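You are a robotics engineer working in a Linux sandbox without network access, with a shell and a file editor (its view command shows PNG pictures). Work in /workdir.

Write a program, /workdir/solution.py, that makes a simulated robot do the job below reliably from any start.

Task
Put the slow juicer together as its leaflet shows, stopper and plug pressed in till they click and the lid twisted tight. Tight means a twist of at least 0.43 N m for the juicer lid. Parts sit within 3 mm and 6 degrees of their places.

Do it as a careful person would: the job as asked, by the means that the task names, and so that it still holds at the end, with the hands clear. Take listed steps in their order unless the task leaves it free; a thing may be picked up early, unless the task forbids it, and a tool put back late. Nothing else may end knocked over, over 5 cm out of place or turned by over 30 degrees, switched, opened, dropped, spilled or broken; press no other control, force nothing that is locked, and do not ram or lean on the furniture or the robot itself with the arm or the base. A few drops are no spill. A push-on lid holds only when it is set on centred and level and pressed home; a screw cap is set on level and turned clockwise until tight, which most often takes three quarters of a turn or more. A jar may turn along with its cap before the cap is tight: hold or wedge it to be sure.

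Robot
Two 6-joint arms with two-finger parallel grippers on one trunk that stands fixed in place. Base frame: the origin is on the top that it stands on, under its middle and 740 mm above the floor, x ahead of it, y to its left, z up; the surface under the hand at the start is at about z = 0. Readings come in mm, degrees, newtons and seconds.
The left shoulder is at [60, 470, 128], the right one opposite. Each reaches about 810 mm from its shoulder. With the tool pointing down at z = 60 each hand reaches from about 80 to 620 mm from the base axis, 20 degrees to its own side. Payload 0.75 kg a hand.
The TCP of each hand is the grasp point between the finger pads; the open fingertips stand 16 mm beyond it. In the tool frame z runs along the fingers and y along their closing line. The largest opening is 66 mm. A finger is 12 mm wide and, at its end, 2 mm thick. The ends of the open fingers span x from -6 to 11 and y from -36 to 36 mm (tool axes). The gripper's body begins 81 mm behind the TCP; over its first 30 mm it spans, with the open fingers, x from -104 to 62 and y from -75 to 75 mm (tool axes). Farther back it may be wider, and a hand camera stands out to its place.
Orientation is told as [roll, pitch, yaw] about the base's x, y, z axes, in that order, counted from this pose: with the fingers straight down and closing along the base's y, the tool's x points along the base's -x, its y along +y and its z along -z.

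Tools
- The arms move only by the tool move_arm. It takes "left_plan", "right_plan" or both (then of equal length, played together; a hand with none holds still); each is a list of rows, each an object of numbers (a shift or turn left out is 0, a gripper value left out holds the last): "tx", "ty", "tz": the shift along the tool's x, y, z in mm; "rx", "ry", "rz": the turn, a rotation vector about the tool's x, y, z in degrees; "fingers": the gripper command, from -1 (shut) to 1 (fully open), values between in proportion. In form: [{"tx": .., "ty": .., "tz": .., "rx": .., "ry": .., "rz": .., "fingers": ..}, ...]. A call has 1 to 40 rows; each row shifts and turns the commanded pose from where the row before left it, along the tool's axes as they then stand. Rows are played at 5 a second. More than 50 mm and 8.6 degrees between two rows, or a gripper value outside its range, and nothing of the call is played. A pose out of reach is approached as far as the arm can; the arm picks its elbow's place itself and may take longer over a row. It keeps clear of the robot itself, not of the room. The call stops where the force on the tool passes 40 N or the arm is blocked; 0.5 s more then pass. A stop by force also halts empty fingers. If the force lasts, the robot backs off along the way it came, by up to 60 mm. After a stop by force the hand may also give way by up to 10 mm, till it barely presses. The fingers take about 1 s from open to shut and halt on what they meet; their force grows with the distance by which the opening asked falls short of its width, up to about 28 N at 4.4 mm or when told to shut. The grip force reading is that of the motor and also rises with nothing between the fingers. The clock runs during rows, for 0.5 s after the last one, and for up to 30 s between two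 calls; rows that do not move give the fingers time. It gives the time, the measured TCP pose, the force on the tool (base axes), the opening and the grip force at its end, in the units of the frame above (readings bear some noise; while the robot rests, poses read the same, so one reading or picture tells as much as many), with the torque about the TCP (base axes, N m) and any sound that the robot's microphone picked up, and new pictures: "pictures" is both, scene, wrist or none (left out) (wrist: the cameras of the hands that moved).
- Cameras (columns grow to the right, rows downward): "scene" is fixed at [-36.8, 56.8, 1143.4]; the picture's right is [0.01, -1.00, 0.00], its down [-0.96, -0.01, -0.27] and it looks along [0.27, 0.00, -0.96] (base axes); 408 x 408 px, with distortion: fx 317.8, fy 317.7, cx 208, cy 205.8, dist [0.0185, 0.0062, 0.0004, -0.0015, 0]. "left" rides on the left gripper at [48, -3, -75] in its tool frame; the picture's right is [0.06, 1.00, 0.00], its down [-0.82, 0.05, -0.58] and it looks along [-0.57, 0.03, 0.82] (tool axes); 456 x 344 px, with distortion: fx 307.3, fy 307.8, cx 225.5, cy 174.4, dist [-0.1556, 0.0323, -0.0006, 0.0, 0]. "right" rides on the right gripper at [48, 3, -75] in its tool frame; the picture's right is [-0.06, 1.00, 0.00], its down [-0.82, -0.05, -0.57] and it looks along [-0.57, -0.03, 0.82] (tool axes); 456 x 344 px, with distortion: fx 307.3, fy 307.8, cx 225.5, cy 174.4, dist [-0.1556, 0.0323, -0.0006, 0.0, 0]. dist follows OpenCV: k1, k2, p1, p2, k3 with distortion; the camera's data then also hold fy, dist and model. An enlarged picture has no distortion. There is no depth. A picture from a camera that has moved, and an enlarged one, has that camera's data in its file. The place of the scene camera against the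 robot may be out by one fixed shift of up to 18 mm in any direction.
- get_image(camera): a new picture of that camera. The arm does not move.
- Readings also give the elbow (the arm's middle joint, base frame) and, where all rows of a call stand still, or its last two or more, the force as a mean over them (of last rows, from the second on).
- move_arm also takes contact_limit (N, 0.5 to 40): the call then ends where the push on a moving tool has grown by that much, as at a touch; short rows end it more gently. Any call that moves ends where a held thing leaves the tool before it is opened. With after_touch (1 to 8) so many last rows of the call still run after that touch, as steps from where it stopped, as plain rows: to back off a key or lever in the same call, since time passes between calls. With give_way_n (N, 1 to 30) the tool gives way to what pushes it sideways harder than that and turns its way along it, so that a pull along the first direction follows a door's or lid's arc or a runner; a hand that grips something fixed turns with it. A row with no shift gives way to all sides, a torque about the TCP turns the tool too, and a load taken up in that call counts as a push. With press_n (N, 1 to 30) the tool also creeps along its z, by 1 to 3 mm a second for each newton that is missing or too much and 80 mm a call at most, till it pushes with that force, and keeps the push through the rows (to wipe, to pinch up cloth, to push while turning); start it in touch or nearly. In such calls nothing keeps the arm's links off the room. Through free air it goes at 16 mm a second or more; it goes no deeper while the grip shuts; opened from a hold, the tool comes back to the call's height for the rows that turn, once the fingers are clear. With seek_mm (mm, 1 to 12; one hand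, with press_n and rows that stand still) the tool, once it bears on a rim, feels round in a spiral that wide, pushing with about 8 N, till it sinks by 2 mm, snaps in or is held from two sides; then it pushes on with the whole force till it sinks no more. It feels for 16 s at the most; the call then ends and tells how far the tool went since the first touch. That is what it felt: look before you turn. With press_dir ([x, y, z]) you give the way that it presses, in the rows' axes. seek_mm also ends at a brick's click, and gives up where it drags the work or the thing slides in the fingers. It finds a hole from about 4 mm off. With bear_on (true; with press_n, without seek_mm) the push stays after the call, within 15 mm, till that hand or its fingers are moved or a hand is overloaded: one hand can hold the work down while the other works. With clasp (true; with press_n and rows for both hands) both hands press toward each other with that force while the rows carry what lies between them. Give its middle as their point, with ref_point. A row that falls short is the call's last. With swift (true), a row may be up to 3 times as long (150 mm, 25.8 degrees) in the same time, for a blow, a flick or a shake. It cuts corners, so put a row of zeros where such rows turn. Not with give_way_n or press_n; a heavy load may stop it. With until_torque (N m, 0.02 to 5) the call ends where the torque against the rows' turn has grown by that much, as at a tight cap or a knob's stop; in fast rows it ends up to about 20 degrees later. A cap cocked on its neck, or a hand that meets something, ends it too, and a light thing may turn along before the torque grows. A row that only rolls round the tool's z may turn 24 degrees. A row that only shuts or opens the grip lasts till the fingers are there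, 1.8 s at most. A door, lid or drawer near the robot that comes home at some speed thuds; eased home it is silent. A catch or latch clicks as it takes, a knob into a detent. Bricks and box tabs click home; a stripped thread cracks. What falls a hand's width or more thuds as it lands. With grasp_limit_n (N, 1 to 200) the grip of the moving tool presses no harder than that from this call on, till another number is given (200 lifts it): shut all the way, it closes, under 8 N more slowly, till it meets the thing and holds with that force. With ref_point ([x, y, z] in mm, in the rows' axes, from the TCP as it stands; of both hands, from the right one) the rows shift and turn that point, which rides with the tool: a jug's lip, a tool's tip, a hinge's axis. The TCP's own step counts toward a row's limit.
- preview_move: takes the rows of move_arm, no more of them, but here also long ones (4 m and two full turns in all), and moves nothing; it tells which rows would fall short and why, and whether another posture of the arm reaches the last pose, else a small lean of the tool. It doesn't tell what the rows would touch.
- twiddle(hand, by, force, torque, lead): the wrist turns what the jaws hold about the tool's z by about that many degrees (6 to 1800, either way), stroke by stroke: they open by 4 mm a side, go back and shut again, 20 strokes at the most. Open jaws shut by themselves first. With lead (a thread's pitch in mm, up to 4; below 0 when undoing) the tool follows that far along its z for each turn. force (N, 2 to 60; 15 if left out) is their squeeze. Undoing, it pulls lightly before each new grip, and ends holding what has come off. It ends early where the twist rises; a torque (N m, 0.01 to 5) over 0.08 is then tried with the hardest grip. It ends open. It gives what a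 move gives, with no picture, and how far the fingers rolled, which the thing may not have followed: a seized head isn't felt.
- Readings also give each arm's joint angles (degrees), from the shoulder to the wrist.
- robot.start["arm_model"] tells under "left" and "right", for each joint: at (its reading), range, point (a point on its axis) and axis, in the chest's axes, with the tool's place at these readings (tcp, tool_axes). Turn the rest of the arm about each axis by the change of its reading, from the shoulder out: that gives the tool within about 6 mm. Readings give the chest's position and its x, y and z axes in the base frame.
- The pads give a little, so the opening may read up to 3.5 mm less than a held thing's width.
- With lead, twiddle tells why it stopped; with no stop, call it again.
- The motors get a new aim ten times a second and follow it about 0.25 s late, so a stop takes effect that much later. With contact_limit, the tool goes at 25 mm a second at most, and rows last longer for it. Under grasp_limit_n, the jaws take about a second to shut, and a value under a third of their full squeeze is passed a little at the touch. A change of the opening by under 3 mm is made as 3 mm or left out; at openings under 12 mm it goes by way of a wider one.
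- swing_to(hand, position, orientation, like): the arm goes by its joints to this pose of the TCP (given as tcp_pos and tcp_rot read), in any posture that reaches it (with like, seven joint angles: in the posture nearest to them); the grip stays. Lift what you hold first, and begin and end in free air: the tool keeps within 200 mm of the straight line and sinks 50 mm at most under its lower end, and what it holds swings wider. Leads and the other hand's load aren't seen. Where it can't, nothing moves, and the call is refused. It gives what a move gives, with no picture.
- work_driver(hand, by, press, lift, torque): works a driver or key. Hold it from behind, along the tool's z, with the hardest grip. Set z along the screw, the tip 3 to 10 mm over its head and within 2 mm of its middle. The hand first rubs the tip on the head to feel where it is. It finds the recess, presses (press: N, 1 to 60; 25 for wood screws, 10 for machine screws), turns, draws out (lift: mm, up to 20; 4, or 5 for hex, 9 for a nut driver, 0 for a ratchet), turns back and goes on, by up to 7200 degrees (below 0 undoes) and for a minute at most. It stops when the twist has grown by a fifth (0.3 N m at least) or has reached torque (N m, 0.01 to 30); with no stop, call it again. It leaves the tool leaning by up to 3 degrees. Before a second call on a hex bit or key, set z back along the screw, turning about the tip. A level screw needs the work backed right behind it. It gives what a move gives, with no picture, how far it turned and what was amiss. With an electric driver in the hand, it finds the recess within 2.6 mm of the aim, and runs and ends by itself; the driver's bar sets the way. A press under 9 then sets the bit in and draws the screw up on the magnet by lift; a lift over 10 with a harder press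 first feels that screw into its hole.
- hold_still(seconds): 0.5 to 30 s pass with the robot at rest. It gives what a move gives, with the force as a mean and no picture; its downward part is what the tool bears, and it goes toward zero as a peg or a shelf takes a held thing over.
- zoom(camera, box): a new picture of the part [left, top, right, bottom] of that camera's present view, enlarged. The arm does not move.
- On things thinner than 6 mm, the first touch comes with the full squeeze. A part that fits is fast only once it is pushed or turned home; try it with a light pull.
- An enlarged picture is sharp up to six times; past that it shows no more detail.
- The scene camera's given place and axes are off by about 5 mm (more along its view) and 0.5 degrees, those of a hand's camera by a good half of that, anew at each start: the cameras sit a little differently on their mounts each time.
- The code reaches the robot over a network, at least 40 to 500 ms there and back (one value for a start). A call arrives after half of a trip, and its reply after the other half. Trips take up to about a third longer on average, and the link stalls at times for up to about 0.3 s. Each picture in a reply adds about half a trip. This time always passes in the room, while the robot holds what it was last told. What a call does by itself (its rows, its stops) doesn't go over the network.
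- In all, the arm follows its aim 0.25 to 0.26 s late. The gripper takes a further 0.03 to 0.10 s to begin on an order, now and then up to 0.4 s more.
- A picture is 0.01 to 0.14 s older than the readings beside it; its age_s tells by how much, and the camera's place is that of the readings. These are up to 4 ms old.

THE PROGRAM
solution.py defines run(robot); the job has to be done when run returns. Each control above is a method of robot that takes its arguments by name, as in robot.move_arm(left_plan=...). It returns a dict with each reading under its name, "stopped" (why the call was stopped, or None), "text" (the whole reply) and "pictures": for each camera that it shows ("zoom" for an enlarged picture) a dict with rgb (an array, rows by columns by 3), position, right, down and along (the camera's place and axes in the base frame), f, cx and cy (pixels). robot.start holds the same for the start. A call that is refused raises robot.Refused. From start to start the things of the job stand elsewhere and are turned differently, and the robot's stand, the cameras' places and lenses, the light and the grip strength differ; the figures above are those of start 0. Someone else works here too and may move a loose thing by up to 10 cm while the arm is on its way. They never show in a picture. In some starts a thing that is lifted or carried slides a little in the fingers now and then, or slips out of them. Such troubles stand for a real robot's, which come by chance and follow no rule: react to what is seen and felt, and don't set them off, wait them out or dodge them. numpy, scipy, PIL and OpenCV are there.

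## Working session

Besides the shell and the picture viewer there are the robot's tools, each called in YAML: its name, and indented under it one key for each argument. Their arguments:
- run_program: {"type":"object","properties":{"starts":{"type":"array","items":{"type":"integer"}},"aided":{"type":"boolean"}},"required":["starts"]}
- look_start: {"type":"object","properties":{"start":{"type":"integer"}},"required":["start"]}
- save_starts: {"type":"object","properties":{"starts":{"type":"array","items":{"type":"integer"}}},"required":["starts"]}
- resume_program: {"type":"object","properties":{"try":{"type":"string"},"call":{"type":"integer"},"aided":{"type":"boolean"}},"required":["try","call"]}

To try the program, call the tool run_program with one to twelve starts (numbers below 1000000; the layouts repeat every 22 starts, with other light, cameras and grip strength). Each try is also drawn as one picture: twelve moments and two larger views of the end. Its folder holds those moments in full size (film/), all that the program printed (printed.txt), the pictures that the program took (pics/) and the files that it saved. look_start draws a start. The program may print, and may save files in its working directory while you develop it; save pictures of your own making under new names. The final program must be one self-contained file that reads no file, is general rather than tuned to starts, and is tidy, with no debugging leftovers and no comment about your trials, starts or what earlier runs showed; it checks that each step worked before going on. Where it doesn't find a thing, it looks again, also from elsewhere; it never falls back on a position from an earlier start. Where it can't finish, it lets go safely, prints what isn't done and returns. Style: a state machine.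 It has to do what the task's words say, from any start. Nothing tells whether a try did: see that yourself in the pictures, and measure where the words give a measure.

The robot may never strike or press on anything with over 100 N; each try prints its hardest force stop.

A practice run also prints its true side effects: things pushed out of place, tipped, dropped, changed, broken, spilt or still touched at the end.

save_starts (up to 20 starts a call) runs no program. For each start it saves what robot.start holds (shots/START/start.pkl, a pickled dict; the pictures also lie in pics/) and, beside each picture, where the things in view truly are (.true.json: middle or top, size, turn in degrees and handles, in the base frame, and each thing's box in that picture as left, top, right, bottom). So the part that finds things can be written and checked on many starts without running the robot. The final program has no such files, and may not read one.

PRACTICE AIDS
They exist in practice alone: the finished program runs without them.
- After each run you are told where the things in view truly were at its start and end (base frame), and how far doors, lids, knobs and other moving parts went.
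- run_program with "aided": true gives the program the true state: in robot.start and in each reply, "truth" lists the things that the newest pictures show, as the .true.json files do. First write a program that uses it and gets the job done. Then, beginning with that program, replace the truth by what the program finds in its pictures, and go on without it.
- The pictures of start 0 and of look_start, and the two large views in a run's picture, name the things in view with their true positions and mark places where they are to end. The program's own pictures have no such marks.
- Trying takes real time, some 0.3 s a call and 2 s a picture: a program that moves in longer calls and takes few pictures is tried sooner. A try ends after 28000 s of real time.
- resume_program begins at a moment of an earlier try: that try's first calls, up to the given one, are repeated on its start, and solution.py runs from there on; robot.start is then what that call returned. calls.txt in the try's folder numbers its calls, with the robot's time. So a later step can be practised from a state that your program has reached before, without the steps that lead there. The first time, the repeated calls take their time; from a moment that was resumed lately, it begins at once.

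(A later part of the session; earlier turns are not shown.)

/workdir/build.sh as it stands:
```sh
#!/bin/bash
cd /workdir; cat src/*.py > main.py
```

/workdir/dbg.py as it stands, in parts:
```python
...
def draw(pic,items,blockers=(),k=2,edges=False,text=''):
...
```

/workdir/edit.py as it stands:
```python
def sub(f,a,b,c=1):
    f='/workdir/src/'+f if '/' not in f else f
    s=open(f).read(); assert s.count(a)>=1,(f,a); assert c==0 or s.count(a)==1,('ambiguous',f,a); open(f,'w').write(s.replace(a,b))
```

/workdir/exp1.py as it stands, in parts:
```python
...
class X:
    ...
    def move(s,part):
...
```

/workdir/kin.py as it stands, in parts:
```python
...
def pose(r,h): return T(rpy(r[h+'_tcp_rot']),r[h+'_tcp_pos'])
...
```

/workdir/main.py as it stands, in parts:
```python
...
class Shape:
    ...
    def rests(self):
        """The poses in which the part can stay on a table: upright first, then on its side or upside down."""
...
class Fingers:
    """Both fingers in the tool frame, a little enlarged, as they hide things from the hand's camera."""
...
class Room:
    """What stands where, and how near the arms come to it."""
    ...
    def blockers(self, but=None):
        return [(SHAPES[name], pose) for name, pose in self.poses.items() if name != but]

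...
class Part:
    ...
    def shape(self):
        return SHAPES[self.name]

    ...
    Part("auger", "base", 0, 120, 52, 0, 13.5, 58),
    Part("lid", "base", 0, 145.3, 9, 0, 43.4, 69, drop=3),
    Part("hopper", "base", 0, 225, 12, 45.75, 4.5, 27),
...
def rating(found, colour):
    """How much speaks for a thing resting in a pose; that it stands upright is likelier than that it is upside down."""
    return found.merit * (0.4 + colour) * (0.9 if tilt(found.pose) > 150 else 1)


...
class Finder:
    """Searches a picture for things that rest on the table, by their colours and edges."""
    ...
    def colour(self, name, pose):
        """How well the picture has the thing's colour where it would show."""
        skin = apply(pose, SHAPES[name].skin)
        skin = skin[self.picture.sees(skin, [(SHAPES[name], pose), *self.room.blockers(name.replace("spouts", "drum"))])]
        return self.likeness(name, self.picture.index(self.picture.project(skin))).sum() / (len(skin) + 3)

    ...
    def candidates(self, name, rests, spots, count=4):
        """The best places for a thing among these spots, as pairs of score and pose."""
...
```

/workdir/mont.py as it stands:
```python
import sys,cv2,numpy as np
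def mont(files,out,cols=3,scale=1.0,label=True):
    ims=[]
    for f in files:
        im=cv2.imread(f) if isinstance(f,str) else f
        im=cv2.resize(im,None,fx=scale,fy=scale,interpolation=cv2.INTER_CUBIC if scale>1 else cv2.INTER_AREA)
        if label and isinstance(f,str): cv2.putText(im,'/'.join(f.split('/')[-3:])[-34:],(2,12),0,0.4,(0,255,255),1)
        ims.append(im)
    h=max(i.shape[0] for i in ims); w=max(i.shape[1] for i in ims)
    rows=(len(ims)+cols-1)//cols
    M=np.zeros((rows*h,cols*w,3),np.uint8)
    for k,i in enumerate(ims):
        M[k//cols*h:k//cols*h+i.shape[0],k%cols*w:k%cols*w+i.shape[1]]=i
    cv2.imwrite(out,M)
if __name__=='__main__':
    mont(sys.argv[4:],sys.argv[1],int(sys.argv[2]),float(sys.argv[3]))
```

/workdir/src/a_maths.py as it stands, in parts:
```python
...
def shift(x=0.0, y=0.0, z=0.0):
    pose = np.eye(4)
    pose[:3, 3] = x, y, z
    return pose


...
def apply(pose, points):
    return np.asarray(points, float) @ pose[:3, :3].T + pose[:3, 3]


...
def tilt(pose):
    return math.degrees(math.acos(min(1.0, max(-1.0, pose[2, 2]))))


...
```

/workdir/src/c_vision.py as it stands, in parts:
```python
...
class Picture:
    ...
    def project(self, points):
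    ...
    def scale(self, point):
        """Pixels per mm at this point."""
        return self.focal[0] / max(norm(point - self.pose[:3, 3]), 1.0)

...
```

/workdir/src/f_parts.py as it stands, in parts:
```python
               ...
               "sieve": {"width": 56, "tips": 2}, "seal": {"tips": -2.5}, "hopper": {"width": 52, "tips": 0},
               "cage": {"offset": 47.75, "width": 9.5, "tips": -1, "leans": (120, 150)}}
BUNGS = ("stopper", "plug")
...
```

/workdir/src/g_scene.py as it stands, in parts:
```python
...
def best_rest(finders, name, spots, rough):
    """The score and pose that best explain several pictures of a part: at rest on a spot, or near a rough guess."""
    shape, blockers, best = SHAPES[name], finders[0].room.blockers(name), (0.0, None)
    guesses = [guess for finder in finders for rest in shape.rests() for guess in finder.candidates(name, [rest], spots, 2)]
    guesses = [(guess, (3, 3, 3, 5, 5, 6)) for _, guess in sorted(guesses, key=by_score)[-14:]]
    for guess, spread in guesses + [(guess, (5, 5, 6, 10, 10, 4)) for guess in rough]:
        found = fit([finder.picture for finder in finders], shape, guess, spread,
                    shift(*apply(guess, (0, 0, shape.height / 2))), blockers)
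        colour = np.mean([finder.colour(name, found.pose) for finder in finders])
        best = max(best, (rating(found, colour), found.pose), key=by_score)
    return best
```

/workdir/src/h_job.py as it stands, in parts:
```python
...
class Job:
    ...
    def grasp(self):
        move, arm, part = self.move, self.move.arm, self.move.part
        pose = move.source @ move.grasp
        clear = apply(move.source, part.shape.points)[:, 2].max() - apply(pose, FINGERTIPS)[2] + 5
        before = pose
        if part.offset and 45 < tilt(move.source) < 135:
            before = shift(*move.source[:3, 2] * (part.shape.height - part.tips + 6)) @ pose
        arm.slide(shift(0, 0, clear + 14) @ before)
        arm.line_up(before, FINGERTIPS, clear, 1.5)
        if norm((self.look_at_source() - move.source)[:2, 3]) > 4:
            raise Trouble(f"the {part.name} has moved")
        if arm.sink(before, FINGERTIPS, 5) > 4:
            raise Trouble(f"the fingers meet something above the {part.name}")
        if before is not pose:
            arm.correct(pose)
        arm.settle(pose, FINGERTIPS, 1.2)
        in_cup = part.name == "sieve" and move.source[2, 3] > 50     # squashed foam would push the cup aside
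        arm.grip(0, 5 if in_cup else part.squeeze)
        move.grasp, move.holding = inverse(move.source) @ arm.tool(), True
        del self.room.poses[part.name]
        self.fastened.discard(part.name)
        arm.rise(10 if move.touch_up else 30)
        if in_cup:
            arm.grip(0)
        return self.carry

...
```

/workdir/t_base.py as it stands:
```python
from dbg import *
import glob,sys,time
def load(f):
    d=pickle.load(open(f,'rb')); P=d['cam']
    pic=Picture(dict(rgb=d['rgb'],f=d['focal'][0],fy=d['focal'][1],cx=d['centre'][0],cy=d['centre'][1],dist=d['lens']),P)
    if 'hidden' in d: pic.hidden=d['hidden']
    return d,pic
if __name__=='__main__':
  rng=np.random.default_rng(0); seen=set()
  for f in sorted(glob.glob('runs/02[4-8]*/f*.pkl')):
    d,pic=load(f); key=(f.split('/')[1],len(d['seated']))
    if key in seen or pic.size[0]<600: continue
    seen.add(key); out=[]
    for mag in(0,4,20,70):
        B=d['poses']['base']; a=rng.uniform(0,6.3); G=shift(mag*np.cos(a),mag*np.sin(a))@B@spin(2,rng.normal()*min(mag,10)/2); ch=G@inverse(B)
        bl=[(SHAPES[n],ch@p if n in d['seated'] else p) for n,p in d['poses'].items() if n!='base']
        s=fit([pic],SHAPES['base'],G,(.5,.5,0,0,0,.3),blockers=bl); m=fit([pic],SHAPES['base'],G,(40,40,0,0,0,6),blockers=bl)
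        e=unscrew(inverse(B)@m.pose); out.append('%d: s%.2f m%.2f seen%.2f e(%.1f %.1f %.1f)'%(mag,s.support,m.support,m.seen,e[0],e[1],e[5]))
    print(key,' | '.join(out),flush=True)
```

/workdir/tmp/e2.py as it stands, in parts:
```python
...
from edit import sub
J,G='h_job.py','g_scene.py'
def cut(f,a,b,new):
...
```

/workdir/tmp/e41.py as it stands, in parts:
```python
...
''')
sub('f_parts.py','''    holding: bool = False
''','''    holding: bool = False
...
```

View /workdir/tmp/m.jpg

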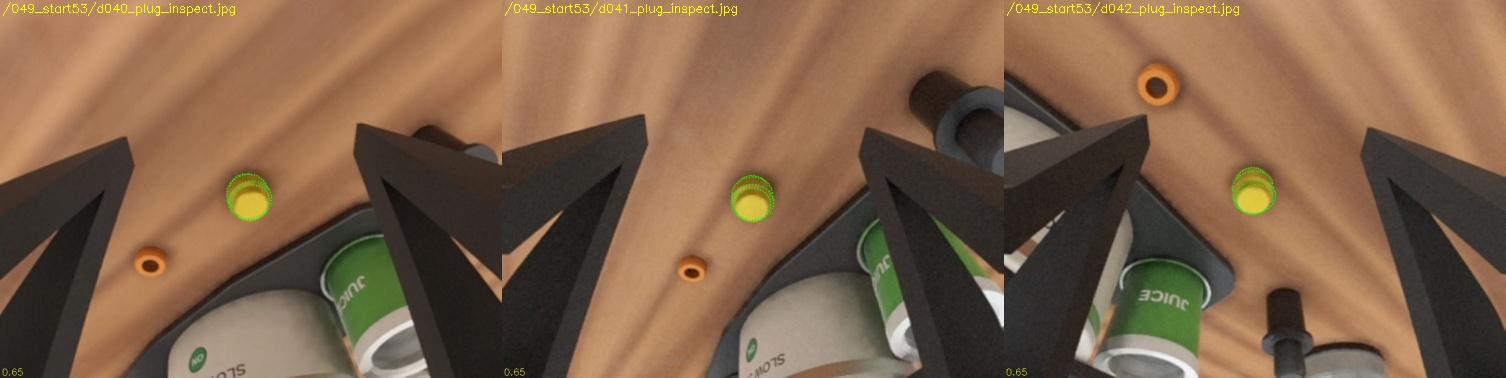

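```bash
cd /workdir && sed -n 70,135p runs/049_start53/log.txt | cut -c1-220; cat dbg.py
```

```text
  look plug  sup 0.91 seen 0.73 col 0.71 [0.4 0.6 -0.9] at [246.7 95.2] z-0.9 tilt 0.1 T[245.0 94.0] z0 tilt 0 yaw 129
  look plug  sup 0.88 seen 0.73 col 0.71 [0.0 -0.1 0.0] at [246.7 95.0] z-0.9 tilt 0.1 T[245.0 94.0] z0 tilt 0 yaw 129
   [291] come_down [-0.5 0.8 0.4] P -0/2.1 -1/0.3 -5/7.8 -3/5.3 -2/0.4
  hold sup 0.72 seen 0.57 k 0.93 n 1 [0.6 -0.2 -0.7 0.2 -0.2 0.0] open 25.0 tilt 0.8 at [245.3 94.1] z27.7 T[244.0 93.0] z29 tilt 1 yaw 128
#### SLIP plug row 1 hand [246.8 92.0 147.6]
 TROUBLE carry made-up slip
 > recover call 296 t 813 real 1535
 > survey call 299 t 819 real 1542
  sight True 5s plug:0.00/0.66
  adopt 0.48 missing [] 
    plug at [239.0 48.7] z22.0 tilt 180 T[244.0 93.0] z29 tilt 1 yaw 128
 > inspect call 308 t 830 real 1571
  inspect plug 3 0.65 ('[237.8 49.4] z-2.7', 6) T[244.0 93.0] z29 tilt 1 yaw 128 8s
== plug right lean 10 cost 0.3   call 317 t 886 real 1621
  look plug  sup 0.71 seen 0.73 col 0.64 [-0.2 -1.5 1.1] at [237.6 47.9] z-1.6 tilt 6.4 T[244.0 93.0] z29 tilt 1 yaw 128
  look plug  sup 0.57 seen 0.73 col 0.61 [-0.7 0.8 0.6] at [237.4 47.6] z-1.0 tilt 0.3 T[244.0 93.0] z29 tilt 1 yaw 128
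   [330] come_down [-0.3 -0.3 -0.3] P -2/6.3 -1/-0.8 -2/8.1 -3/2.5 -2/-0.3
    [331] MOVED plug [244.0 93.0 40.0] [238.0 47.0 11.0] 180
  hold sup 0.72 seen 0.57 k 0.93 n 1 [1.1 0.2 -2.2 0.6 -4.7 0.4] open 25.2 tilt 4.1 at [235.7 43.3] z25.5 T[237.0 44.0] z26 tilt 180 yaw -149
  hold sup 0.67 seen 0.57 k 0.93 n 1 [0.4 0.1 -0.7 0.2 0.3 0.5] open 25.2 tilt 0.9 at [360.0 -145.8] z177.0 T[361.0 -143.0] z174 tilt 175 yaw -104
     spouts sup 0.82 seen 0.34 [-0.0 0.1] yaw -0.7 socket [360.0 -144.9] T[361.0 -66.0] z105 tilt 0 yaw -90
   [342] come_down  9.6 foot [0.6 1.0 9.6] tilt 0.4 [6.9 5.2 21.6] 25.0 P -3/-0.2 -1/10.0 3/9.7 6/9.6
  hold sup 0.72 seen 0.55 k 0.93 n 1 [-0.4 -0.1 0.4 0.4 -2.7 0.2] open 25.0 tilt 2.2 at [359.3 -144.7] z138.9 T[360.0 -142.0] z138 tilt 179 yaw -103
   [358] come_down  9.4 foot [1.8 1.5 9.4] tilt 1.0 [6.9 4.2 18.0] 25.0 P -3/3.4 -4/1.1 -4/-2.1 -4/10.0 -1/9.5 1/9.4
  hold sup 0.74 seen 0.54 k 0.93 n 1 [-0.5 -0.1 1.0 -0.4 -1.3 0.7] open 25.0 tilt 1.4 at [360.7 -144.2] z138.7 T[361.0 -142.0] z140 tilt 179 yaw -102
   [371] come_down  8.3 foot [2.2 0.2 8.3] tilt 0.9 [11.2 10.6 17.6] 25.0 P -5/4.3 -3/-0.6 -6/8.9 -2/8.4 -0/8.3
  hold sup 0.74 seen 0.49 k 0.93 n 1 [-0.5 -0.1 0.8 -0.0 -1.7 0.7] open 25.0 tilt 1.5 at [360.1 -145.2] z137.3 T[361.0 -143.0] z139 tilt 179 yaw -101
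   [385] come_down  7.6 foot [0.7 2.0 7.6] tilt 0.6 [6.9 8.0 18.3] 25.0 P -5/3.5 -4/0.1 -5/8.4 -3/7.7 1/7.6
  hold sup 0.80 seen 0.49 k 0.93 n 1 [0.1 0.1 -0.5 -0.3 -0.9 0.5] open 25.0 tilt 0.6 at [360.2 -145.0] z138.0 T[361.0 -143.0] z139 tilt 179 yaw -100
   [398] come_down  7.6 foot [-0.6 0.2 7.6] tilt 1.4 [7.3 6.3 19.0] 25.0 P -22/2.1 -19/0.8 -17/-0.3 -13/7.9 -7/7.9 -0/7.7 5/7.6
  hold sup 0.77 seen 0.50 k 0.93 n 1 [0.1 0.1 -0.2 -0.6 -0.1 0.3] open 25.0 tilt 0.6 at [358.1 -145.6] z137.9 T[359.0 -144.0] z139 tilt 179 yaw -99
   [413] come_down  7.8 foot [2.8 0.0 7.8] tilt 1.1 [4.8 8.2 19.7] 25.0 P -3/5.2 -3/1.9 -1/-0.8 -2/8.2 -1/8.0 4/7.8
  hold sup 0.72 seen 0.48 k 0.93 n 1 [-0.1 -0.0 -0.1 -0.3 -1.3 0.2] open 25.0 tilt 1.2 at [361.9 -146.7] z138.2 T[363.0 -145.0] z139 tilt 180 yaw -98
    [428] MOVED stopper [362.0 12.0 130.0] [360.0 13.0 130.0] 0
   [428] come_down  7.8 foot [0.5 2.4 7.8] tilt 0.8 [7.3 7.4 19.1] 25.0 P -3/4.0 -3/0.5 -5/8.2 -3/8.0 1/7.8
  hold sup 0.70 seen 0.49 k 0.93 n 1 [-0.1 -0.0 0.1 -0.6 -0.4 0.6] open 25.0 tilt 0.9 at [358.6 -144.1] z139.2 T[360.0 -143.0] z140 tilt 179 yaw -98
   [439] come_down  7.4 foot [0.3 -1.3 7.4] tilt 1.5 [4.6 3.3 21.1] 25.0 P -19/6.8 -16/3.6 -13/0.8 -11/0.6 -7/8.0 -4/7.8 2/7.5 8/7.4
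  hold sup 0.72 seen 0.46 k 0.93 n 1 [-0.5 0.0 1.4 -0.4 0.7 0.1] open 25.0 tilt 0.7 at [358.1 -147.2] z139.2 T[359.0 -146.0] z142 tilt 179 yaw -97
   [450] come_down  5.4 foot [2.6 1.4 5.4] tilt 1.3 [8.4 8.2 21.5] 25.0 P -2/2.0 -3/0.1 -3/8.1 -4/6.1 0/5.8 5/5.7 9/5.4
   [451] press 10 tips [3.0 -0.7 16.3] elbow 81 [1.1 -0.6 13.1] 25.0
   [452] press 14 tips [3.0 -1.2 16.1] elbow 81 [4.5 6.1 20.3] 25.0
  look plug  sup 0.76 seen 0.65 col 0.74 [3.3 1.9 -1.5] at [363.0 -143.0] z117.5 tilt 1.5 T[363.0 -144.0] z126 tilt 174 yaw -96
 TROUBLE verify the plug is 3.8 mm beside and -1.6 mm above its place, tilted by 2 degrees
 > recover call 457 t 1159 real 2081
 > survey call 458 t 1162 real 2083
 > inspect call 466 t 1170 real 2108
  inspect plug 3 0.55 ('[362.2 -144.0] z124.0', 6) T[363.0 -144.0] z126 tilt 174 yaw -96 11s
== plug right lean 0 cost 0.1   call 472 t 1208 real 2145
  look plug  sup 0.67 seen 0.65 col 0.67 [0.9 1.1 -0.8] at [362.8 -143.6] z123.2 tilt 6.2 T[363.0 -144.0] z126 tilt 174 yaw -96
  look plug  sup 0.70 seen 0.71 col 0.71 [-0.2 -1.1 -0.6] at [362.8 -143.7] z122.6 tilt 6.8 T[363.0 -144.0] z126 tilt 174 yaw -96
   [483] come_down [0.2 0.2 -2.0] P -20/3.7 -17/0.6 -12/13.0 -8/8.8 -2/6.1 -3/-2.0
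  hold sup 0.70 seen 0.52 k 0.93 n 1 [1.4 0.3 -1.7 -1.8 -4.1 0.6] open 25.2 tilt 5.5 at [360.4 -145.8] z149.6 T[361.0 -145.0] z151 tilt 175 yaw -96
  hold sup 0.70 seen 0.52 k 0.93 n 1 [-0.2 0.0 0.5 -0.6 -0.6 -0.0] open 25.2 tilt 1.2 at [357.3 -135.4] z174.1 T[358.0 -135.0] z177 tilt 178 yaw -97
     spouts sup 0.83 seen 0.35 [0.5 -0.6] yaw -0.2 socket [361.2 -145.6] T[361.0 -66.0] z105 tilt 0 yaw -90
   [498] come_down  4.6 foot [1.3 1.4 4.6] tilt 1.3 [4.9 7.8 24.8] 25.2 P -11/3.9 -7/-0.1 -4/10.4 -1/6.1 1/5.4 5/4.8 10/4.6
   [499] press 10 tips [1.7 2.4 12.9] elbow 80 [0.3 1.3 19.1] 25.0
   [500] press 14 tips [1.9 2.5 12.8] elbow 80 [2.2 4.3 22.1] 25.0
  look plug  sup 0.79 seen 0.65 col 0.76 [2.2 2.6 -1.8] at [363.2 -142.7] z117.3 tilt 2.1 T[363.0 -144.0] z126 tilt 174 yaw -97
 > click call 505 t 1287 real 2260
   [514] come_down [0.9 -0.3 10.0] P -16/6.7 -14/1.6 -12/1.2 -11/-0.1 -8/10.1 -4/10.1 3/10.0
   [515] press 10 tips [2.8 -1.5 30.2] elbow 79 [5.7 6.0 19.5] 0.0
   [516] press 14 tips [2.9 -1.5 30.1] elbow 79 [5.1 5.7 22.2] 0.0
   [517] press 18 tips [3.0 -1.3 30.1] elbow 80 [5.3 4.9 26.7] 0.0
   [518] press 22 tips [3.3 -1.2 30.1] elbow 80 [3.2 2.4 28.5] 0.0
   [519] press 26 tips [3.4 -1.2 30.0] elbow 81 [4.8 5.6 34.4] 0.0
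    [520] None stopped in row 5 (right hand): the force on the tool passed its limit at 40 N (the readings are from after the stop); the commanded pose is now the measured one
from main import *
import pickle,glob
from mont import mont
np.set_printoptions(suppress=True,precision=2,linewidth=200)
FULL={'base':'juicer base','pulp cup':'pulp cup','juice cup':'juice cup','sieve':'foam sieve','drum':'juicer drum','stopper':'drip stopper','plug':'pulp plug','seal':'shaft seal','cage':'wiper cage','strainer':'juice strainer','auger':'juicer auger','lid':'juicer lid','hopper':'feed hopper','pusher':'food pusher'}
def tpose(t): return standing(t['centre'][0],t['centre'][1],0,t['yaw'])
def draw(pic,items,blockers=(),k=2,edges=False,text=''):
    im=(255*(pic.rgb[...,::-1]/255.)**.75).astype(np.uint8)
    if edges: im[pic.edge_distance.min(0)==0]=(255,128,0)
    im=cv2.resize(im,None,fx=k,fy=k)
    for shape,pose,col in items:
        P,_=outline(pic,shape,pose,blockers)
        if len(P):
            for u in pic.project(apply(pose,P)): cv2.circle(im,(int(round((u[0]+.5)*k-.5)),int(round((u[1]+.5)*k-.5))),1,col,-1)
    cv2.putText(im,text,(3,im.shape[0]-6),0,.28*k,(0,255,255),1)
    return im
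def wrap(a): return (a+180.)%360.-180.
```

```bash
cd /workdir && cat > tmp/t_flip.py <<'EOF'
import sys; sys.path.insert(0,'/workdir')
from t_base import *
fs=sys.argv[1:]
D=[load(f) for f in fs]; d=D[0][0]; name=d['name']; room=Room(); room.poses=dict(d['poses']); room.seated=d['seated']; room.poses.pop(name,None)
for dd,pic in D: pic.blockers=[(Fingers(dd['fingers'][0]),dd['fingers'][1])]
Fs=[Finder(p,room) for _,p in D]; shape=SHAPES[name]; ims=[]
for rest in shape.rests():
    gs=[g for F in Fs for g in F.candidates(name,[rest],d['spots'],2)]
    best=None
    for s,g in gs:
        for sp in((3,3,3,5,5,6),(3,3,1,1,1,6)):
            f=fit([F.picture for F in Fs],shape,g,sp,shift(*apply(g,(0,0,shape.height/2))),room.blockers(name)); c=np.mean([F.colour(name,f.pose) for F in Fs])
            print(round(tilt(rest)),sp,'single %.2f'%s,'merit %.2f sup %.2f seen %.2f col %.2f rating %.2f'%(f.merit,f.support,f.seen,c,rating(f,c)),apply(f.pose,(0,0,shape.height/2)),'%.0f'%tilt(f.pose))
            if best is None or f.merit>best.merit: best=f
    for F in Fs:
        u=F.picture.project(apply(best.pose,(0,0,shape.height/2))).astype(int); r=int(shape.bound*F.picture.scale(best.pose[:3,3]))+8
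        im=draw(F.picture,[(shape,best.pose,(0,255,0))],k=6); ims.append(cv2.resize(im[6*(u[1]-r):6*(u[1]+r),6*(u[0]-r):6*(u[0]+r)],(330,330)))
cv2.imwrite('tmp/m.jpg',np.vstack([np.hstack(ims[i:i+len(Fs)]) for i in range(0,len(ims),len(Fs))]))
EOF
python tmp/t_flip.py runs/049_start53/p04[012].pkl | awk 'NR%3==1'
```

```text
0 (3, 3, 3, 5, 5, 6) single 0.52 merit 0.64 sup 0.70 seen 2.25 col 0.62 rating 0.65 [239.44  45.79   8.26] 6
0 (3, 3, 1, 1, 1, 6) single 0.51 merit 0.54 sup 0.66 seen 2.26 col 0.61 rating 0.54 [239.26  45.98   8.24] 4
0 (3, 3, 3, 5, 5, 6) single 0.47 merit 0.63 sup 0.66 seen 2.24 col 0.61 rating 0.64 [239.49  45.78   8.12] 6
0 (3, 3, 1, 1, 1, 6) single 0.58 merit 0.52 sup 0.64 seen 2.27 col 0.61 rating 0.52 [239.34  45.76   8.19] 4
180 (3, 3, 3, 5, 5, 6) single 0.58 merit 0.70 sup 0.79 seen 1.91 col 0.60 rating 0.64 [239.78  45.49  11.28] 176
180 (3, 3, 1, 1, 1, 6) single 0.55 merit 0.71 sup 0.82 seen 1.90 col 0.60 rating 0.64 [239.87  45.35  11.07] 180
180 (3, 3, 3, 5, 5, 6) single 0.57 merit 0.71 sup 0.82 seen 1.89 col 0.61 rating 0.64 [239.85  45.42  11.17] 179
180 (3, 3, 1, 1, 1, 6) single 0.67 merit 0.71 sup 0.82 seen 1.89 col 0.61 rating 0.64 [239.87  45.43  11.14] 179
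70 (3, 3, 3, 5, 5, 6) single 0.43 merit 0.36 sup 0.38 seen 2.23 col 0.65 rating 0.38 [241.36  45.    10.01] 62
70 (3, 3, 1, 1, 1, 6) single 0.40 merit 0.35 sup 0.36 seen 2.28 col 0.63 rating 0.37 [240.12  45.4   11.72] 70
70 (3, 3, 3, 5, 5, 6) single 0.44 merit 0.33 sup 0.32 seen 2.24 col 0.65 rating 0.34 [239.9   44.41  10.57] 65
70 (3, 3, 1, 1, 1, 6) single 0.49 merit 0.28 sup 0.28 seen 2.21 col 0.64 rating 0.29 [239.53  45.08  12.42] 69
90 (3, 3, 3, 5, 5, 6) single 0.32 merit 0.34 sup 0.35 seen 2.14 col 0.65 rating 0.35 [239.61  46.06   9.55] 96
90 (3, 3, 1, 1, 1, 6) single 0.32 merit 0.27 sup 0.26 seen 2.08 col 0.63 rating 0.28 [238.73  46.72  11.51] 90
90 (3, 3, 3, 5, 5, 6) single 0.33 merit 0.30 sup 0.30 seen 2.15 col 0.63 rating 0.31 [240.98  46.39   9.53] 96
90 (3, 3, 1, 1, 1, 6) single 0.40 merit 0.26 sup 0.27 seen 2.17 col 0.64 rating 0.27 [238.9   44.47  11.55] 92
```

View /workdir/tmp/m.jpg

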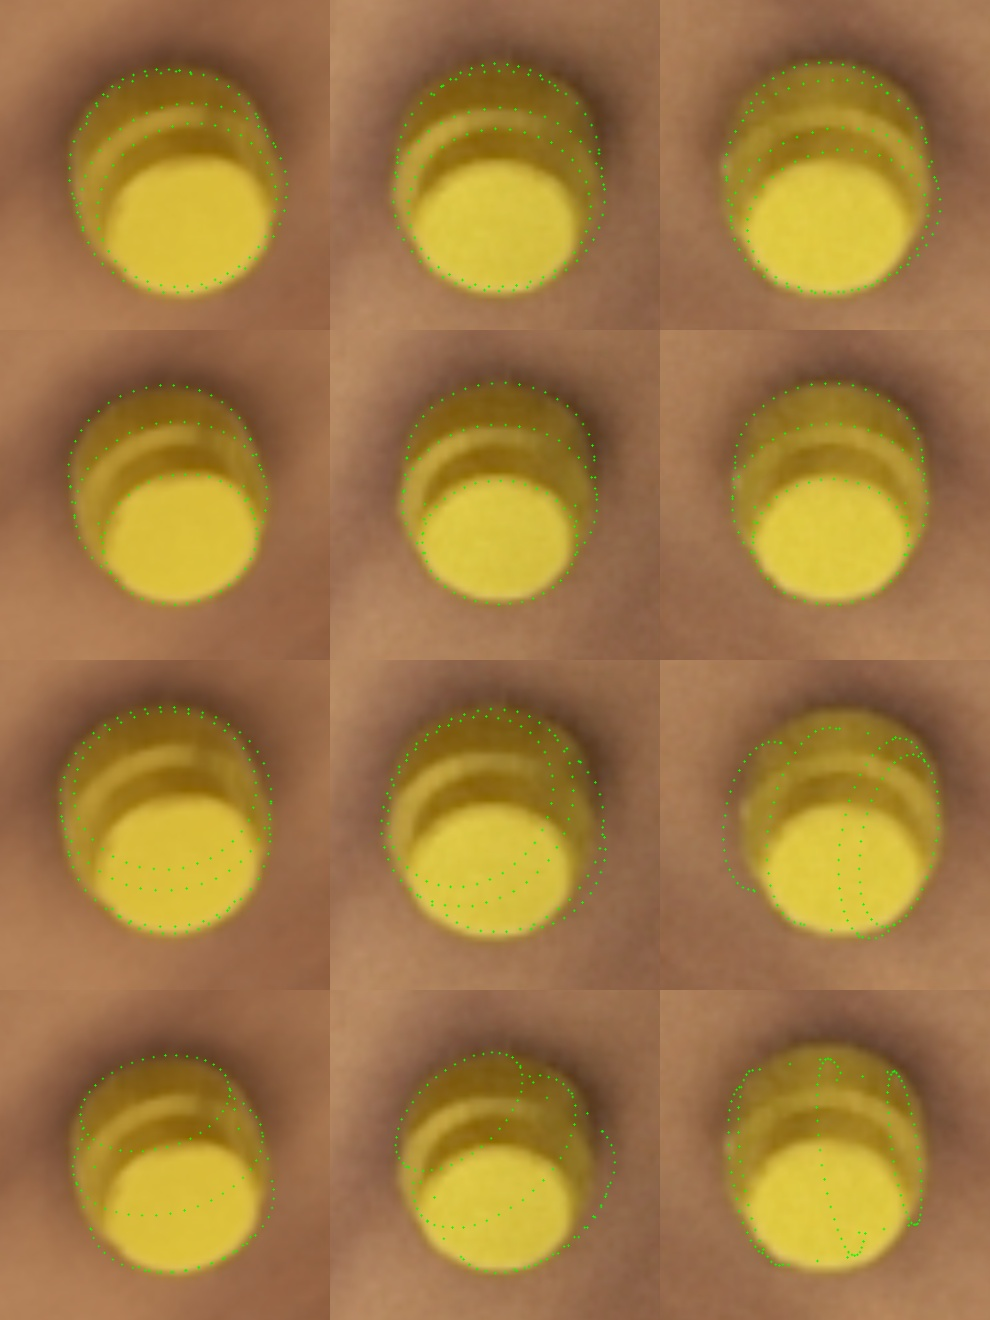

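```bash
cd /workdir && cat > tmp/e1.py <<'EOF'
import sys; sys.path.insert(0,'/workdir')
from edit import sub
sub('g_scene.py','''        best = max(best, (rating(found, colour), found.pose), key=by_score)
''','''        sunk = max(0.0, -1 - apply(found.pose, shape.points)[:, 2].min())
        best = max(best, (rating(found, colour) / (1 + (sunk / 6) ** 2), found.pose), key=by_score)
''')
sub('f_parts.py','''               "cage": {"offset": 47.75, "width": 9.5, "tips": -1, "leans": (120, 150)}}''',
'''               "cage": {"offset": 47.75, "width": 9.5, "tips": -1, "leans": (120, 150)},
               "lid": {"offset": 58.5, "width": 9, "tips": 9, "leans": (135, 150)}}''')
sub('h_job.py','''            before = shift(*move.source[:3, 2] * (part.shape.height - part.tips + 6)) @ pose
''','''            outside = part.shape.height + 6 if move.grasp[2, 2] < 0 else -17
            before = shift(*move.source[:3, 2] * (outside - part.tips)) @ pose
''')
EOF
python tmp/e1.py && ./build.sh && cat t_top.py && python t_top.py 1 100 lid
```

```text
# offline: toppled parts; does the planner get them to the seat
from t_plan import *
def dropped(job,part,rest,rng):
    room=job.room; P=room.poses[part.name]; S=room.seat(part)
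    for _ in range(500):
        c=P[:3,3]+rng.uniform(0,.5)*(S-P)[:3,3]+rng.normal(size=3)*(110 if 'cup' in part.name else 45)
        Q=standing(c[0],c[1],0,rng.uniform(0,360))@shift(*apply(rest,(0,0,part.shape.height/2))*(-1,-1,0))@rest
        pts=apply(Q,part.shape.points); g=room.gaps(pts,part.name,table=False).min()
        if g>2 and c[0]>0: return Q,g
    return P,99
if __name__=='__main__':
  rng=np.random.default_rng(int(sys.argv[1])); t00=time.time()
  cases=[(k,r) for k,p in enumerate(PARTS) for r in p.shape.rests()[1:] if k and (len(sys.argv)<4 or p.name in sys.argv[3:]) and not(k==1 and tilt(r)>170)]
  while time.time()-t00<float(sys.argv[2]):
   for i in rng.permutation(len(cases)):
    k,rest=cases[i]; s=rng.integers(12); job=layout(s); part=PARTS[k]
    if job.missing or time.time()-t00>float(sys.argv[2]): continue
    stage(job,k); Q,g=dropped(job,part,rest,rng); job.room.poses[part.name]=Q; t0=time.time(); out=''
    for _ in range(5):
        m=plan(job.room,job.arms,part)
        if not m: out+=' NONE'; break
        out+=' %s%.0f/%.0f->%s'%(m.arm.side[0],180-tilt(m.grasp),m.cost,'seat' if m.to_seat else '%.0f'%tilt(m.target))
        if m.to_seat: break
        job.room.poses[part.name]=m.target
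    print(part.name,'%03.0f'%tilt(rest),s,Q[:2,3].round(),'g%.0f'%g,out,'%.0fs'%(time.time()-t0),flush=True)
lid 092 0 [360. 223.] g61  l50/2->0 l30/3->seat 0s
lid 126 1 [181. -31.] g12  r135/2->92 r50/1->0 r10/0->seat 0s
lid 180 8 [220. 146.] g24  l135/1->92 l50/1->0 l30/3->seat 1s
lid 126 9 [357. 264.] g8  l135/3->92 l50/1->0 l30/4->seat 0s
lid 092 11 [212. 183.] g24  l60/2->0 r20/2->seat 0s
lid 180 9 [390. 258.] g42  l135/1->92 l50/1->0 l30/4->seat 0s
lid 092 10 [249. 184.] g19  l50/1->0 r20/1->seat 0s
lid 126 10 [259. 234.] g46  l135/3->92 l50/1->0 l30/3->seat 0s
lid 180 9 [398. 189.] g11  l135/1->92 l50/1->0 l30/4->seat 0s
lid 180 0 [338. 227.] g66  l135/1->92 l50/1->0 l30/3->seat 0s
lid 092 8 [165. 192.] g63  l90/0->92 l50/1->0 l30/3->seat 3s
lid 126 1 [178. 276.] g74  l135/3->92 l50/1->0 l30/3->seat 0s
lid 126 11 [228. 167.] g22  l135/3->92 l50/1->0 l30/3->seat 1s
lid 092 9 [418. 264.] g66  l60/2->0 l30/4->seat 0s
lid 180 3 [153. 118.] g41  l135/1->92 l50/1->0 l30/3->seat 1s
lid 180 9 [424. 221.] g46  l135/1->92 l50/1->0 l30/4->seat 0s
lid 126 11 [122. 120.] g29  l135/3->92 l50/1->0 l30/3->seat 0s
lid 092 3 [145.  41.] g5  l40/3->0 r10/0->seat 0s
lid 092 9 [398. 246.] g38  l50/2->0 l30/4->seat 0s
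lid 126 0 [312. 234.] g67  l135/3->92 l50/1->0 l30/3->seat 0s
lid 180 0 [366. 166.] g14  l135/1->92 l50/1->0 l30/3->seat 1s
lid 126 4 [202. 206.] g25  l135/3->92 l50/1->0 l30/3->seat 0s
lid 180 0 [277. 157.] g4  l135/1->92 l50/1->0 l30/3->seat 1s
lid 092 6 [182. 156.] g35  l40/2->0 r10/0->seat 0s
lid 092 11 [172. 161.] g61  l60/2->0 r20/2->seat 0s
lid 180 5 [212. 204.] g43  l135/1->92 l50/1->0 l20/2->seat 1s
lid 126 1 [201. 277.] g93  l135/3->92 l50/1->0 l30/3->seat 0s
lid 126 9 [323. 314.] g58  l135/3->92 l50/1->0 l30/4->seat 0s
lid 092 4 [170. 227.] g82  l50/1->0 l30/3->seat 0s
lid 180 11 [122. 173.] g59  l135/1->92 l50/1->0 l30/3->seat 1s
lid 092 0 [243. 181.] g26  l40/1->0 r20/1->seat 0s
lid 180 8 [163. 110.] g15  l135/1->92 l50/1->0 l30/3->seat 1s
lid 126 4 [100. 203.] g68  l135/3->92 l50/1->0 l30/3->seat 1s
lid 092 7 [343. 309.] g76  l50/2->0 l30/3->seat 0s
lid 126 3 [115. 115.] g54  l135/3->92 l50/1->0 l30/3->seat 0s
lid 180 9 [255. 282.] g46  l135/1->92 l50/1->0 l30/4->seat 0s
lid 092 5 [249. 186.] g36  l50/1->0 l20/2->seat 0s
lid 180 9 [389. 235.] g25  l135/1->92 l50/1->0 l30/4->seat 0s
lid 126 11 [107. 171.] g81  l135/3->92 l50/1->0 l30/3->seat 0s
lid 126 11 [224. 220.] g60  l135/3->92 l50/1->0 l30/3->seat 0s
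lid 180 6 [230. 158.] g33  l135/1->92 l50/1->0 l30/3->seat 0s
lid 092 4 [210. 242.] g74  l50/1->0 l30/3->seat 0s
lid 180 4 [ 99. 241.] g80  l135/1->92 l50/1->0 l30/3->seat 0s
lid 092 4 [214. 145.] g32  l60/2->0 l30/3->seat 0s
lid 126 8 [169. 113.] g29  l135/3->92 l50/1->0 l30/3->seat 0s
lid 092 1 [317. 271.] g75  l60/6->0 l30/3->seat 2s
lid 126 4 [198. 265.] g73  l135/3->92 l50/1->0 l30/3->seat 0s
lid 180 3 [161. 109.] g30  l135/1->92 l50/1->0 l30/3->seat 1s
lid 092 7 [314. 203.] g51  l60/2->0 l30/3->seat 0s
lid 126 4 [269. 210.] g52  l135/3->92 l50/1->0 l30/3->seat 0s
lid 180 8 [216. 109.] g11  l135/1->92 l50/1->0 l30/3->seat 1s
lid 180 4 [176. 172.] g42  l135/1->92 l50/1->0 l30/3->seat 1s
lid 126 0 [409. 222.] g56  l135/2->92 l50/1->0 l30/3->seat 0s
lid 092 1 [269. 231.] g64  l60/2->0 l30/3->seat 0s
lid 180 7 [312. 320.] g60  l135/1->92 l50/1->0 l30/3->seat 0s
lid 092 9 [328. 214.] g9  l60/3->0 r10/0->seat 0s
lid 126 1 [282. 204.] g55  l135/2->92 l50/1->0 l30/3->seat 0s
lid 126 6 [195. 160.] g11  l135/3->92 l50/1->0 l30/3->seat 1s
lid 092 0 [311. 293.] g98  l60/3->0 l30/3->seat 0s
lid 180 11 [ 96. 182.] g73  l135/1->92 l50/1->0 l30/3->seat 1s
lid 092 10 [242. 162.] g49  l60/2->0 r20/1->seat 0s
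lid 180 11 [ 95. 172.] g64  l135/1->92 l50/1->0 l30/3->seat 1s
lid 126 8 [125. 119.] g29  l135/3->92 l50/1->0 l30/3->seat 0s
lid 180 5 [218. 262.] g80  l135/1->92 l50/1->0 l20/2->seat 0s
lid 092 7 [266. 277.] g72  l60/6->0 l30/3->seat 2s
lid 126 2 [294. 200.] g35  l135/3->92 l50/1->0 l40/5->seat 1s
lid 092 11 [164. 190.] g31  r60/7->0 r10/0->seat 1s
lid 180 3 [149. 102.] g26  l135/1->92 l50/1->0 l30/3->seat 1s
lid 126 11 [200. 160.] g26  l135/2->92 l50/1->0 l30/3->seat 0s
lid 126 8 [164. 123.] g15  l135/3->92 l50/1->0 l30/3->seat 0s
lid 180 1 [276. 161.] g8  l135/1->92 l50/1->0 l30/3->seat 1s
lid 092 2 [340. 226.] g54  l50/1->0 l40/5->seat 0s
lid 126 4 [132. 175.] g32  l135/3->92 l50/1->0 l30/3->seat 0s
lid 180 1 [319. 262.] g99  l135/1->92 l50/1->0 l30/3->seat 0s
lid 092 4 [132. 160.] g41  l50/1->0 r30/2->seat 0s
lid 126 11 [245. 164.] g16  l135/2->92 l50/1->0 l30/3->seat 0s
lid 180 10 [157. 181.] g67  l135/1->92 l50/1->0 l30/3->seat 0s
lid 092 2 [310. 271.] g81  l90/0->92 l50/1->0 l40/5->seat 3s
lid 126 10 [349. 202.] g38  l135/2->92 l50/1->0 l30/3->seat 0s
lid 180 3 [164. 114.] g34  l135/1->92 l50/1->0 l30/3->seat 1s
lid 092 0 [216. 249.] g102  l50/1->0 r20/1->seat 0s
lid 092 10 [218. 259.] g91  l50/1->0 r20/1->seat 0s
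lid 180 7 [334. 271.] g85  l135/1->92 l50/1->0 l30/3->seat 0s
lid 126 0 [312. 213.] g66  l135/2->92 l50/1->0 l30/3->seat 0s
lid 180 10 [237. 229.] g70  l135/1->92 l50/1->0 l30/3->seat 0s
lid 092 8 [162. 145.] g44  l50/2->0 r20/1->seat 0s
lid 126 3 [167. 295.] g57  l135/3->92 l50/1->0 l30/3->seat 0s
lid 092 2 [372. 211.] g24  l105/1->92 l50/1->0 l40/5->seat 3s
lid 180 9 [414. 310.] g69  l135/1->92 l50/1->0 l30/4->seat 0s
lid 126 3 [127. 173.] g55  l135/3->92 l50/1->0 l30/3->seat 0s
lid 126 8 [154. 118.] g40  l135/2->92 l50/1->0 l30/3->seat 0s
lid 180 4 [167. 219.] g69  l135/1->92 l50/1->0 l30/3->seat 0s
lid 092 8 [203. 157.] g19  l90/0->92 l50/1->0 l30/3->seat 3s
lid 092 3 [219.  74.] g6  l135/8->92 l50/1->0 l30/3->seat 12s
lid 126 10 [253. 260.] g95  l135/3->92 l50/1->0 l30/3->seat 0s
lid 180 4 [267. 199.] g34  l135/1->92 l50/1->0 l30/3->seat 1s
lid 180 5 [127. 256.] g46  l135/1->92 l50/1->0 l20/2->seat 0s
lid 092 4 [178. 265.] g79  l60/6->0 l30/3->seat 2s
lid 126 0 [247. 220.] g37  l135/3->92 l50/1->0 l30/3->seat 0s
lid 092 9 [276. 354.] g40  l50/2->0 r20/1->seat 0s
lid 180 2 [373. 173.] g11  l135/1->92 l50/1->0 l40/5->seat 1s
lid 126 4 [249. 243.] g81  l135/2->92 l50/1->0 l30/3->seat 0s
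lid 092 2 [370. 201.] g33  l50/1->0 l40/5->seat 0s
lid 126 11 [137. 182.] g43  l135/3->92 l50/1->0 l30/3->seat 0s
lid 180 8 [176. 156.] g47  l135/1->92 l50/1->0 l30/3->seat 1s
lid 180 10 [175. 201.] g68  l135/1->92 l50/1->0 l30/3->seat 1s
lid 092 9 [450. 285.] g73  l60/2->0 l30/4->seat 0s
lid 126 3 [154.  67.] g14  l135/3->92 l50/1->0 l30/3->seat 0s
lid 126 7 [439. 290.] g82  l135/2->92 l50/1->0 l30/3->seat 0s
lid 180 0 [356. 262.] g99  l135/1->92 l50/1->0 l30/3->seat 0s
lid 092 1 [255. 350.] g47  l50/1->0 l30/3->seat 0s
lid 126 9 [421. 161.] g8  l135/3->92 l50/1->0 l30/4->seat 1s
lid 180 11 [218. 232.] g75  l135/1->92 l50/1->0 l30/3->seat 0s
lid 092 0 [206. 311.] g69  l50/1->0 l30/3->seat 0s
lid 092 5 [244. 256.] g63  l50/1->0 l20/2->seat 0s
lid 126 3 [123. 118.] g64  l135/3->92 l50/1->0 l30/3->seat 0s
lid 180 8 [106.  76.] g14  l135/2->92 l50/1->0 l30/3->seat 1s
lid 092 10 [166. 214.] g67  l60/2->0 r20/1->seat 0s
lid 180 10 [221. 202.] g53  l135/1->92 l50/1->0 l30/3->seat 0s
lid 126 11 [171. 127.] g29  l135/3->92 l50/1->0 l30/3->seat 0s
lid 180 8 [170. 213.] g79  l135/1->92 l50/1->0 l30/3->seat 0s
lid 126 0 [253. 309.] g79  l135/3->92 l50/1->0 l30/3->seat 0s
lid 092 9 [321. 275.] g73  l50/1->0 l30/4->seat 0s
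lid 180 3 [110. 120.] g52  l135/1->92 l50/1->0 l30/3->seat 1s
lid 126 9 [413. 343.] g44  l135/3->92 l50/1->0 l30/4->seat 0s
lid 092 4 [210. 127.] g8  l60/2->0 l30/3->seat 0s
lid 126 5 [207. 185.] g17  l135/2->92 l50/1->0 l20/2->seat 0s
lid 092 0 [363. 169.] g17  l60/2->0 l30/3->seat 0s
lid 180 3 [144. 152.] g65  l135/1->92 l50/1->0 l30/3->seat 1s
lid 126 5 [282. 217.] g36  l135/3->92 l50/1->0 l20/2->seat 0s
lid 180 6 [259. 175.] g35  l135/1->92 l50/1->0 l30/3->seat 1s
lid 092 2 [360. 241.] g49  l90/0->92 l50/1->0 l40/5->seat 3s
lid 092 11 [ 24. 177.] g108  l60/2->0 r20/2->seat 0s
lid 126 6 [253. 192.] g47  l135/2->92 l50/1->0 l30/3->seat 0s
lid 180 0 [331. 299.] g80  l135/1->92 l50/1->0 l30/3->seat 0s
lid 092 9 [370. 288.] g47  l60/5->0 l30/4->seat 2s
lid 180 1 [264. 189.] g38  l135/1->92 l50/1->0 l30/3->seat 1s
lid 126 0 [377. 197.] g41  l135/2->92 l50/1->0 l30/3->seat 0s
lid 126 1 [256. 189.] g5  l135/3->92 l50/1->0 l30/3->seat 0s
lid 092 9 [387. 320.] g29  l50/2->0 l30/4->seat 0s
lid 180 8 [ 85. 178.] g87  l135/1->92 l50/1->0 l30/3->seat 1s
lid 180 11 [158. 291.] g58  l135/1->92 l50/1->0 l30/3->seat 0s
lid 126 0 [450. 188.] g29  l135/3->92 l50/1->0 l30/3->seat 0s
lid 092 6 [439.  92.] g5  l90/16->92 l50/1->0 l30/3->seat 11s
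```

```bash
cd /workdir && cat > tmp/e1.py <<'EOF'
import sys; sys.path.insert(0,'/workdir')
from edit import sub
sub('f_parts.py','''0, 43.4, 69, drop=3),''','''0, 43.4, 69, drop=3, leans=(0, 90)),''')
EOF
python tmp/e1.py && ./build.sh && python lint.py && cp main.py solution.py && cp main.py good/sol_050.py
```

```text
unused local arc in __init__
unused local x in __init__
unused local random in route
unused globals set()
unused attrs {'remedy'}
long []
```

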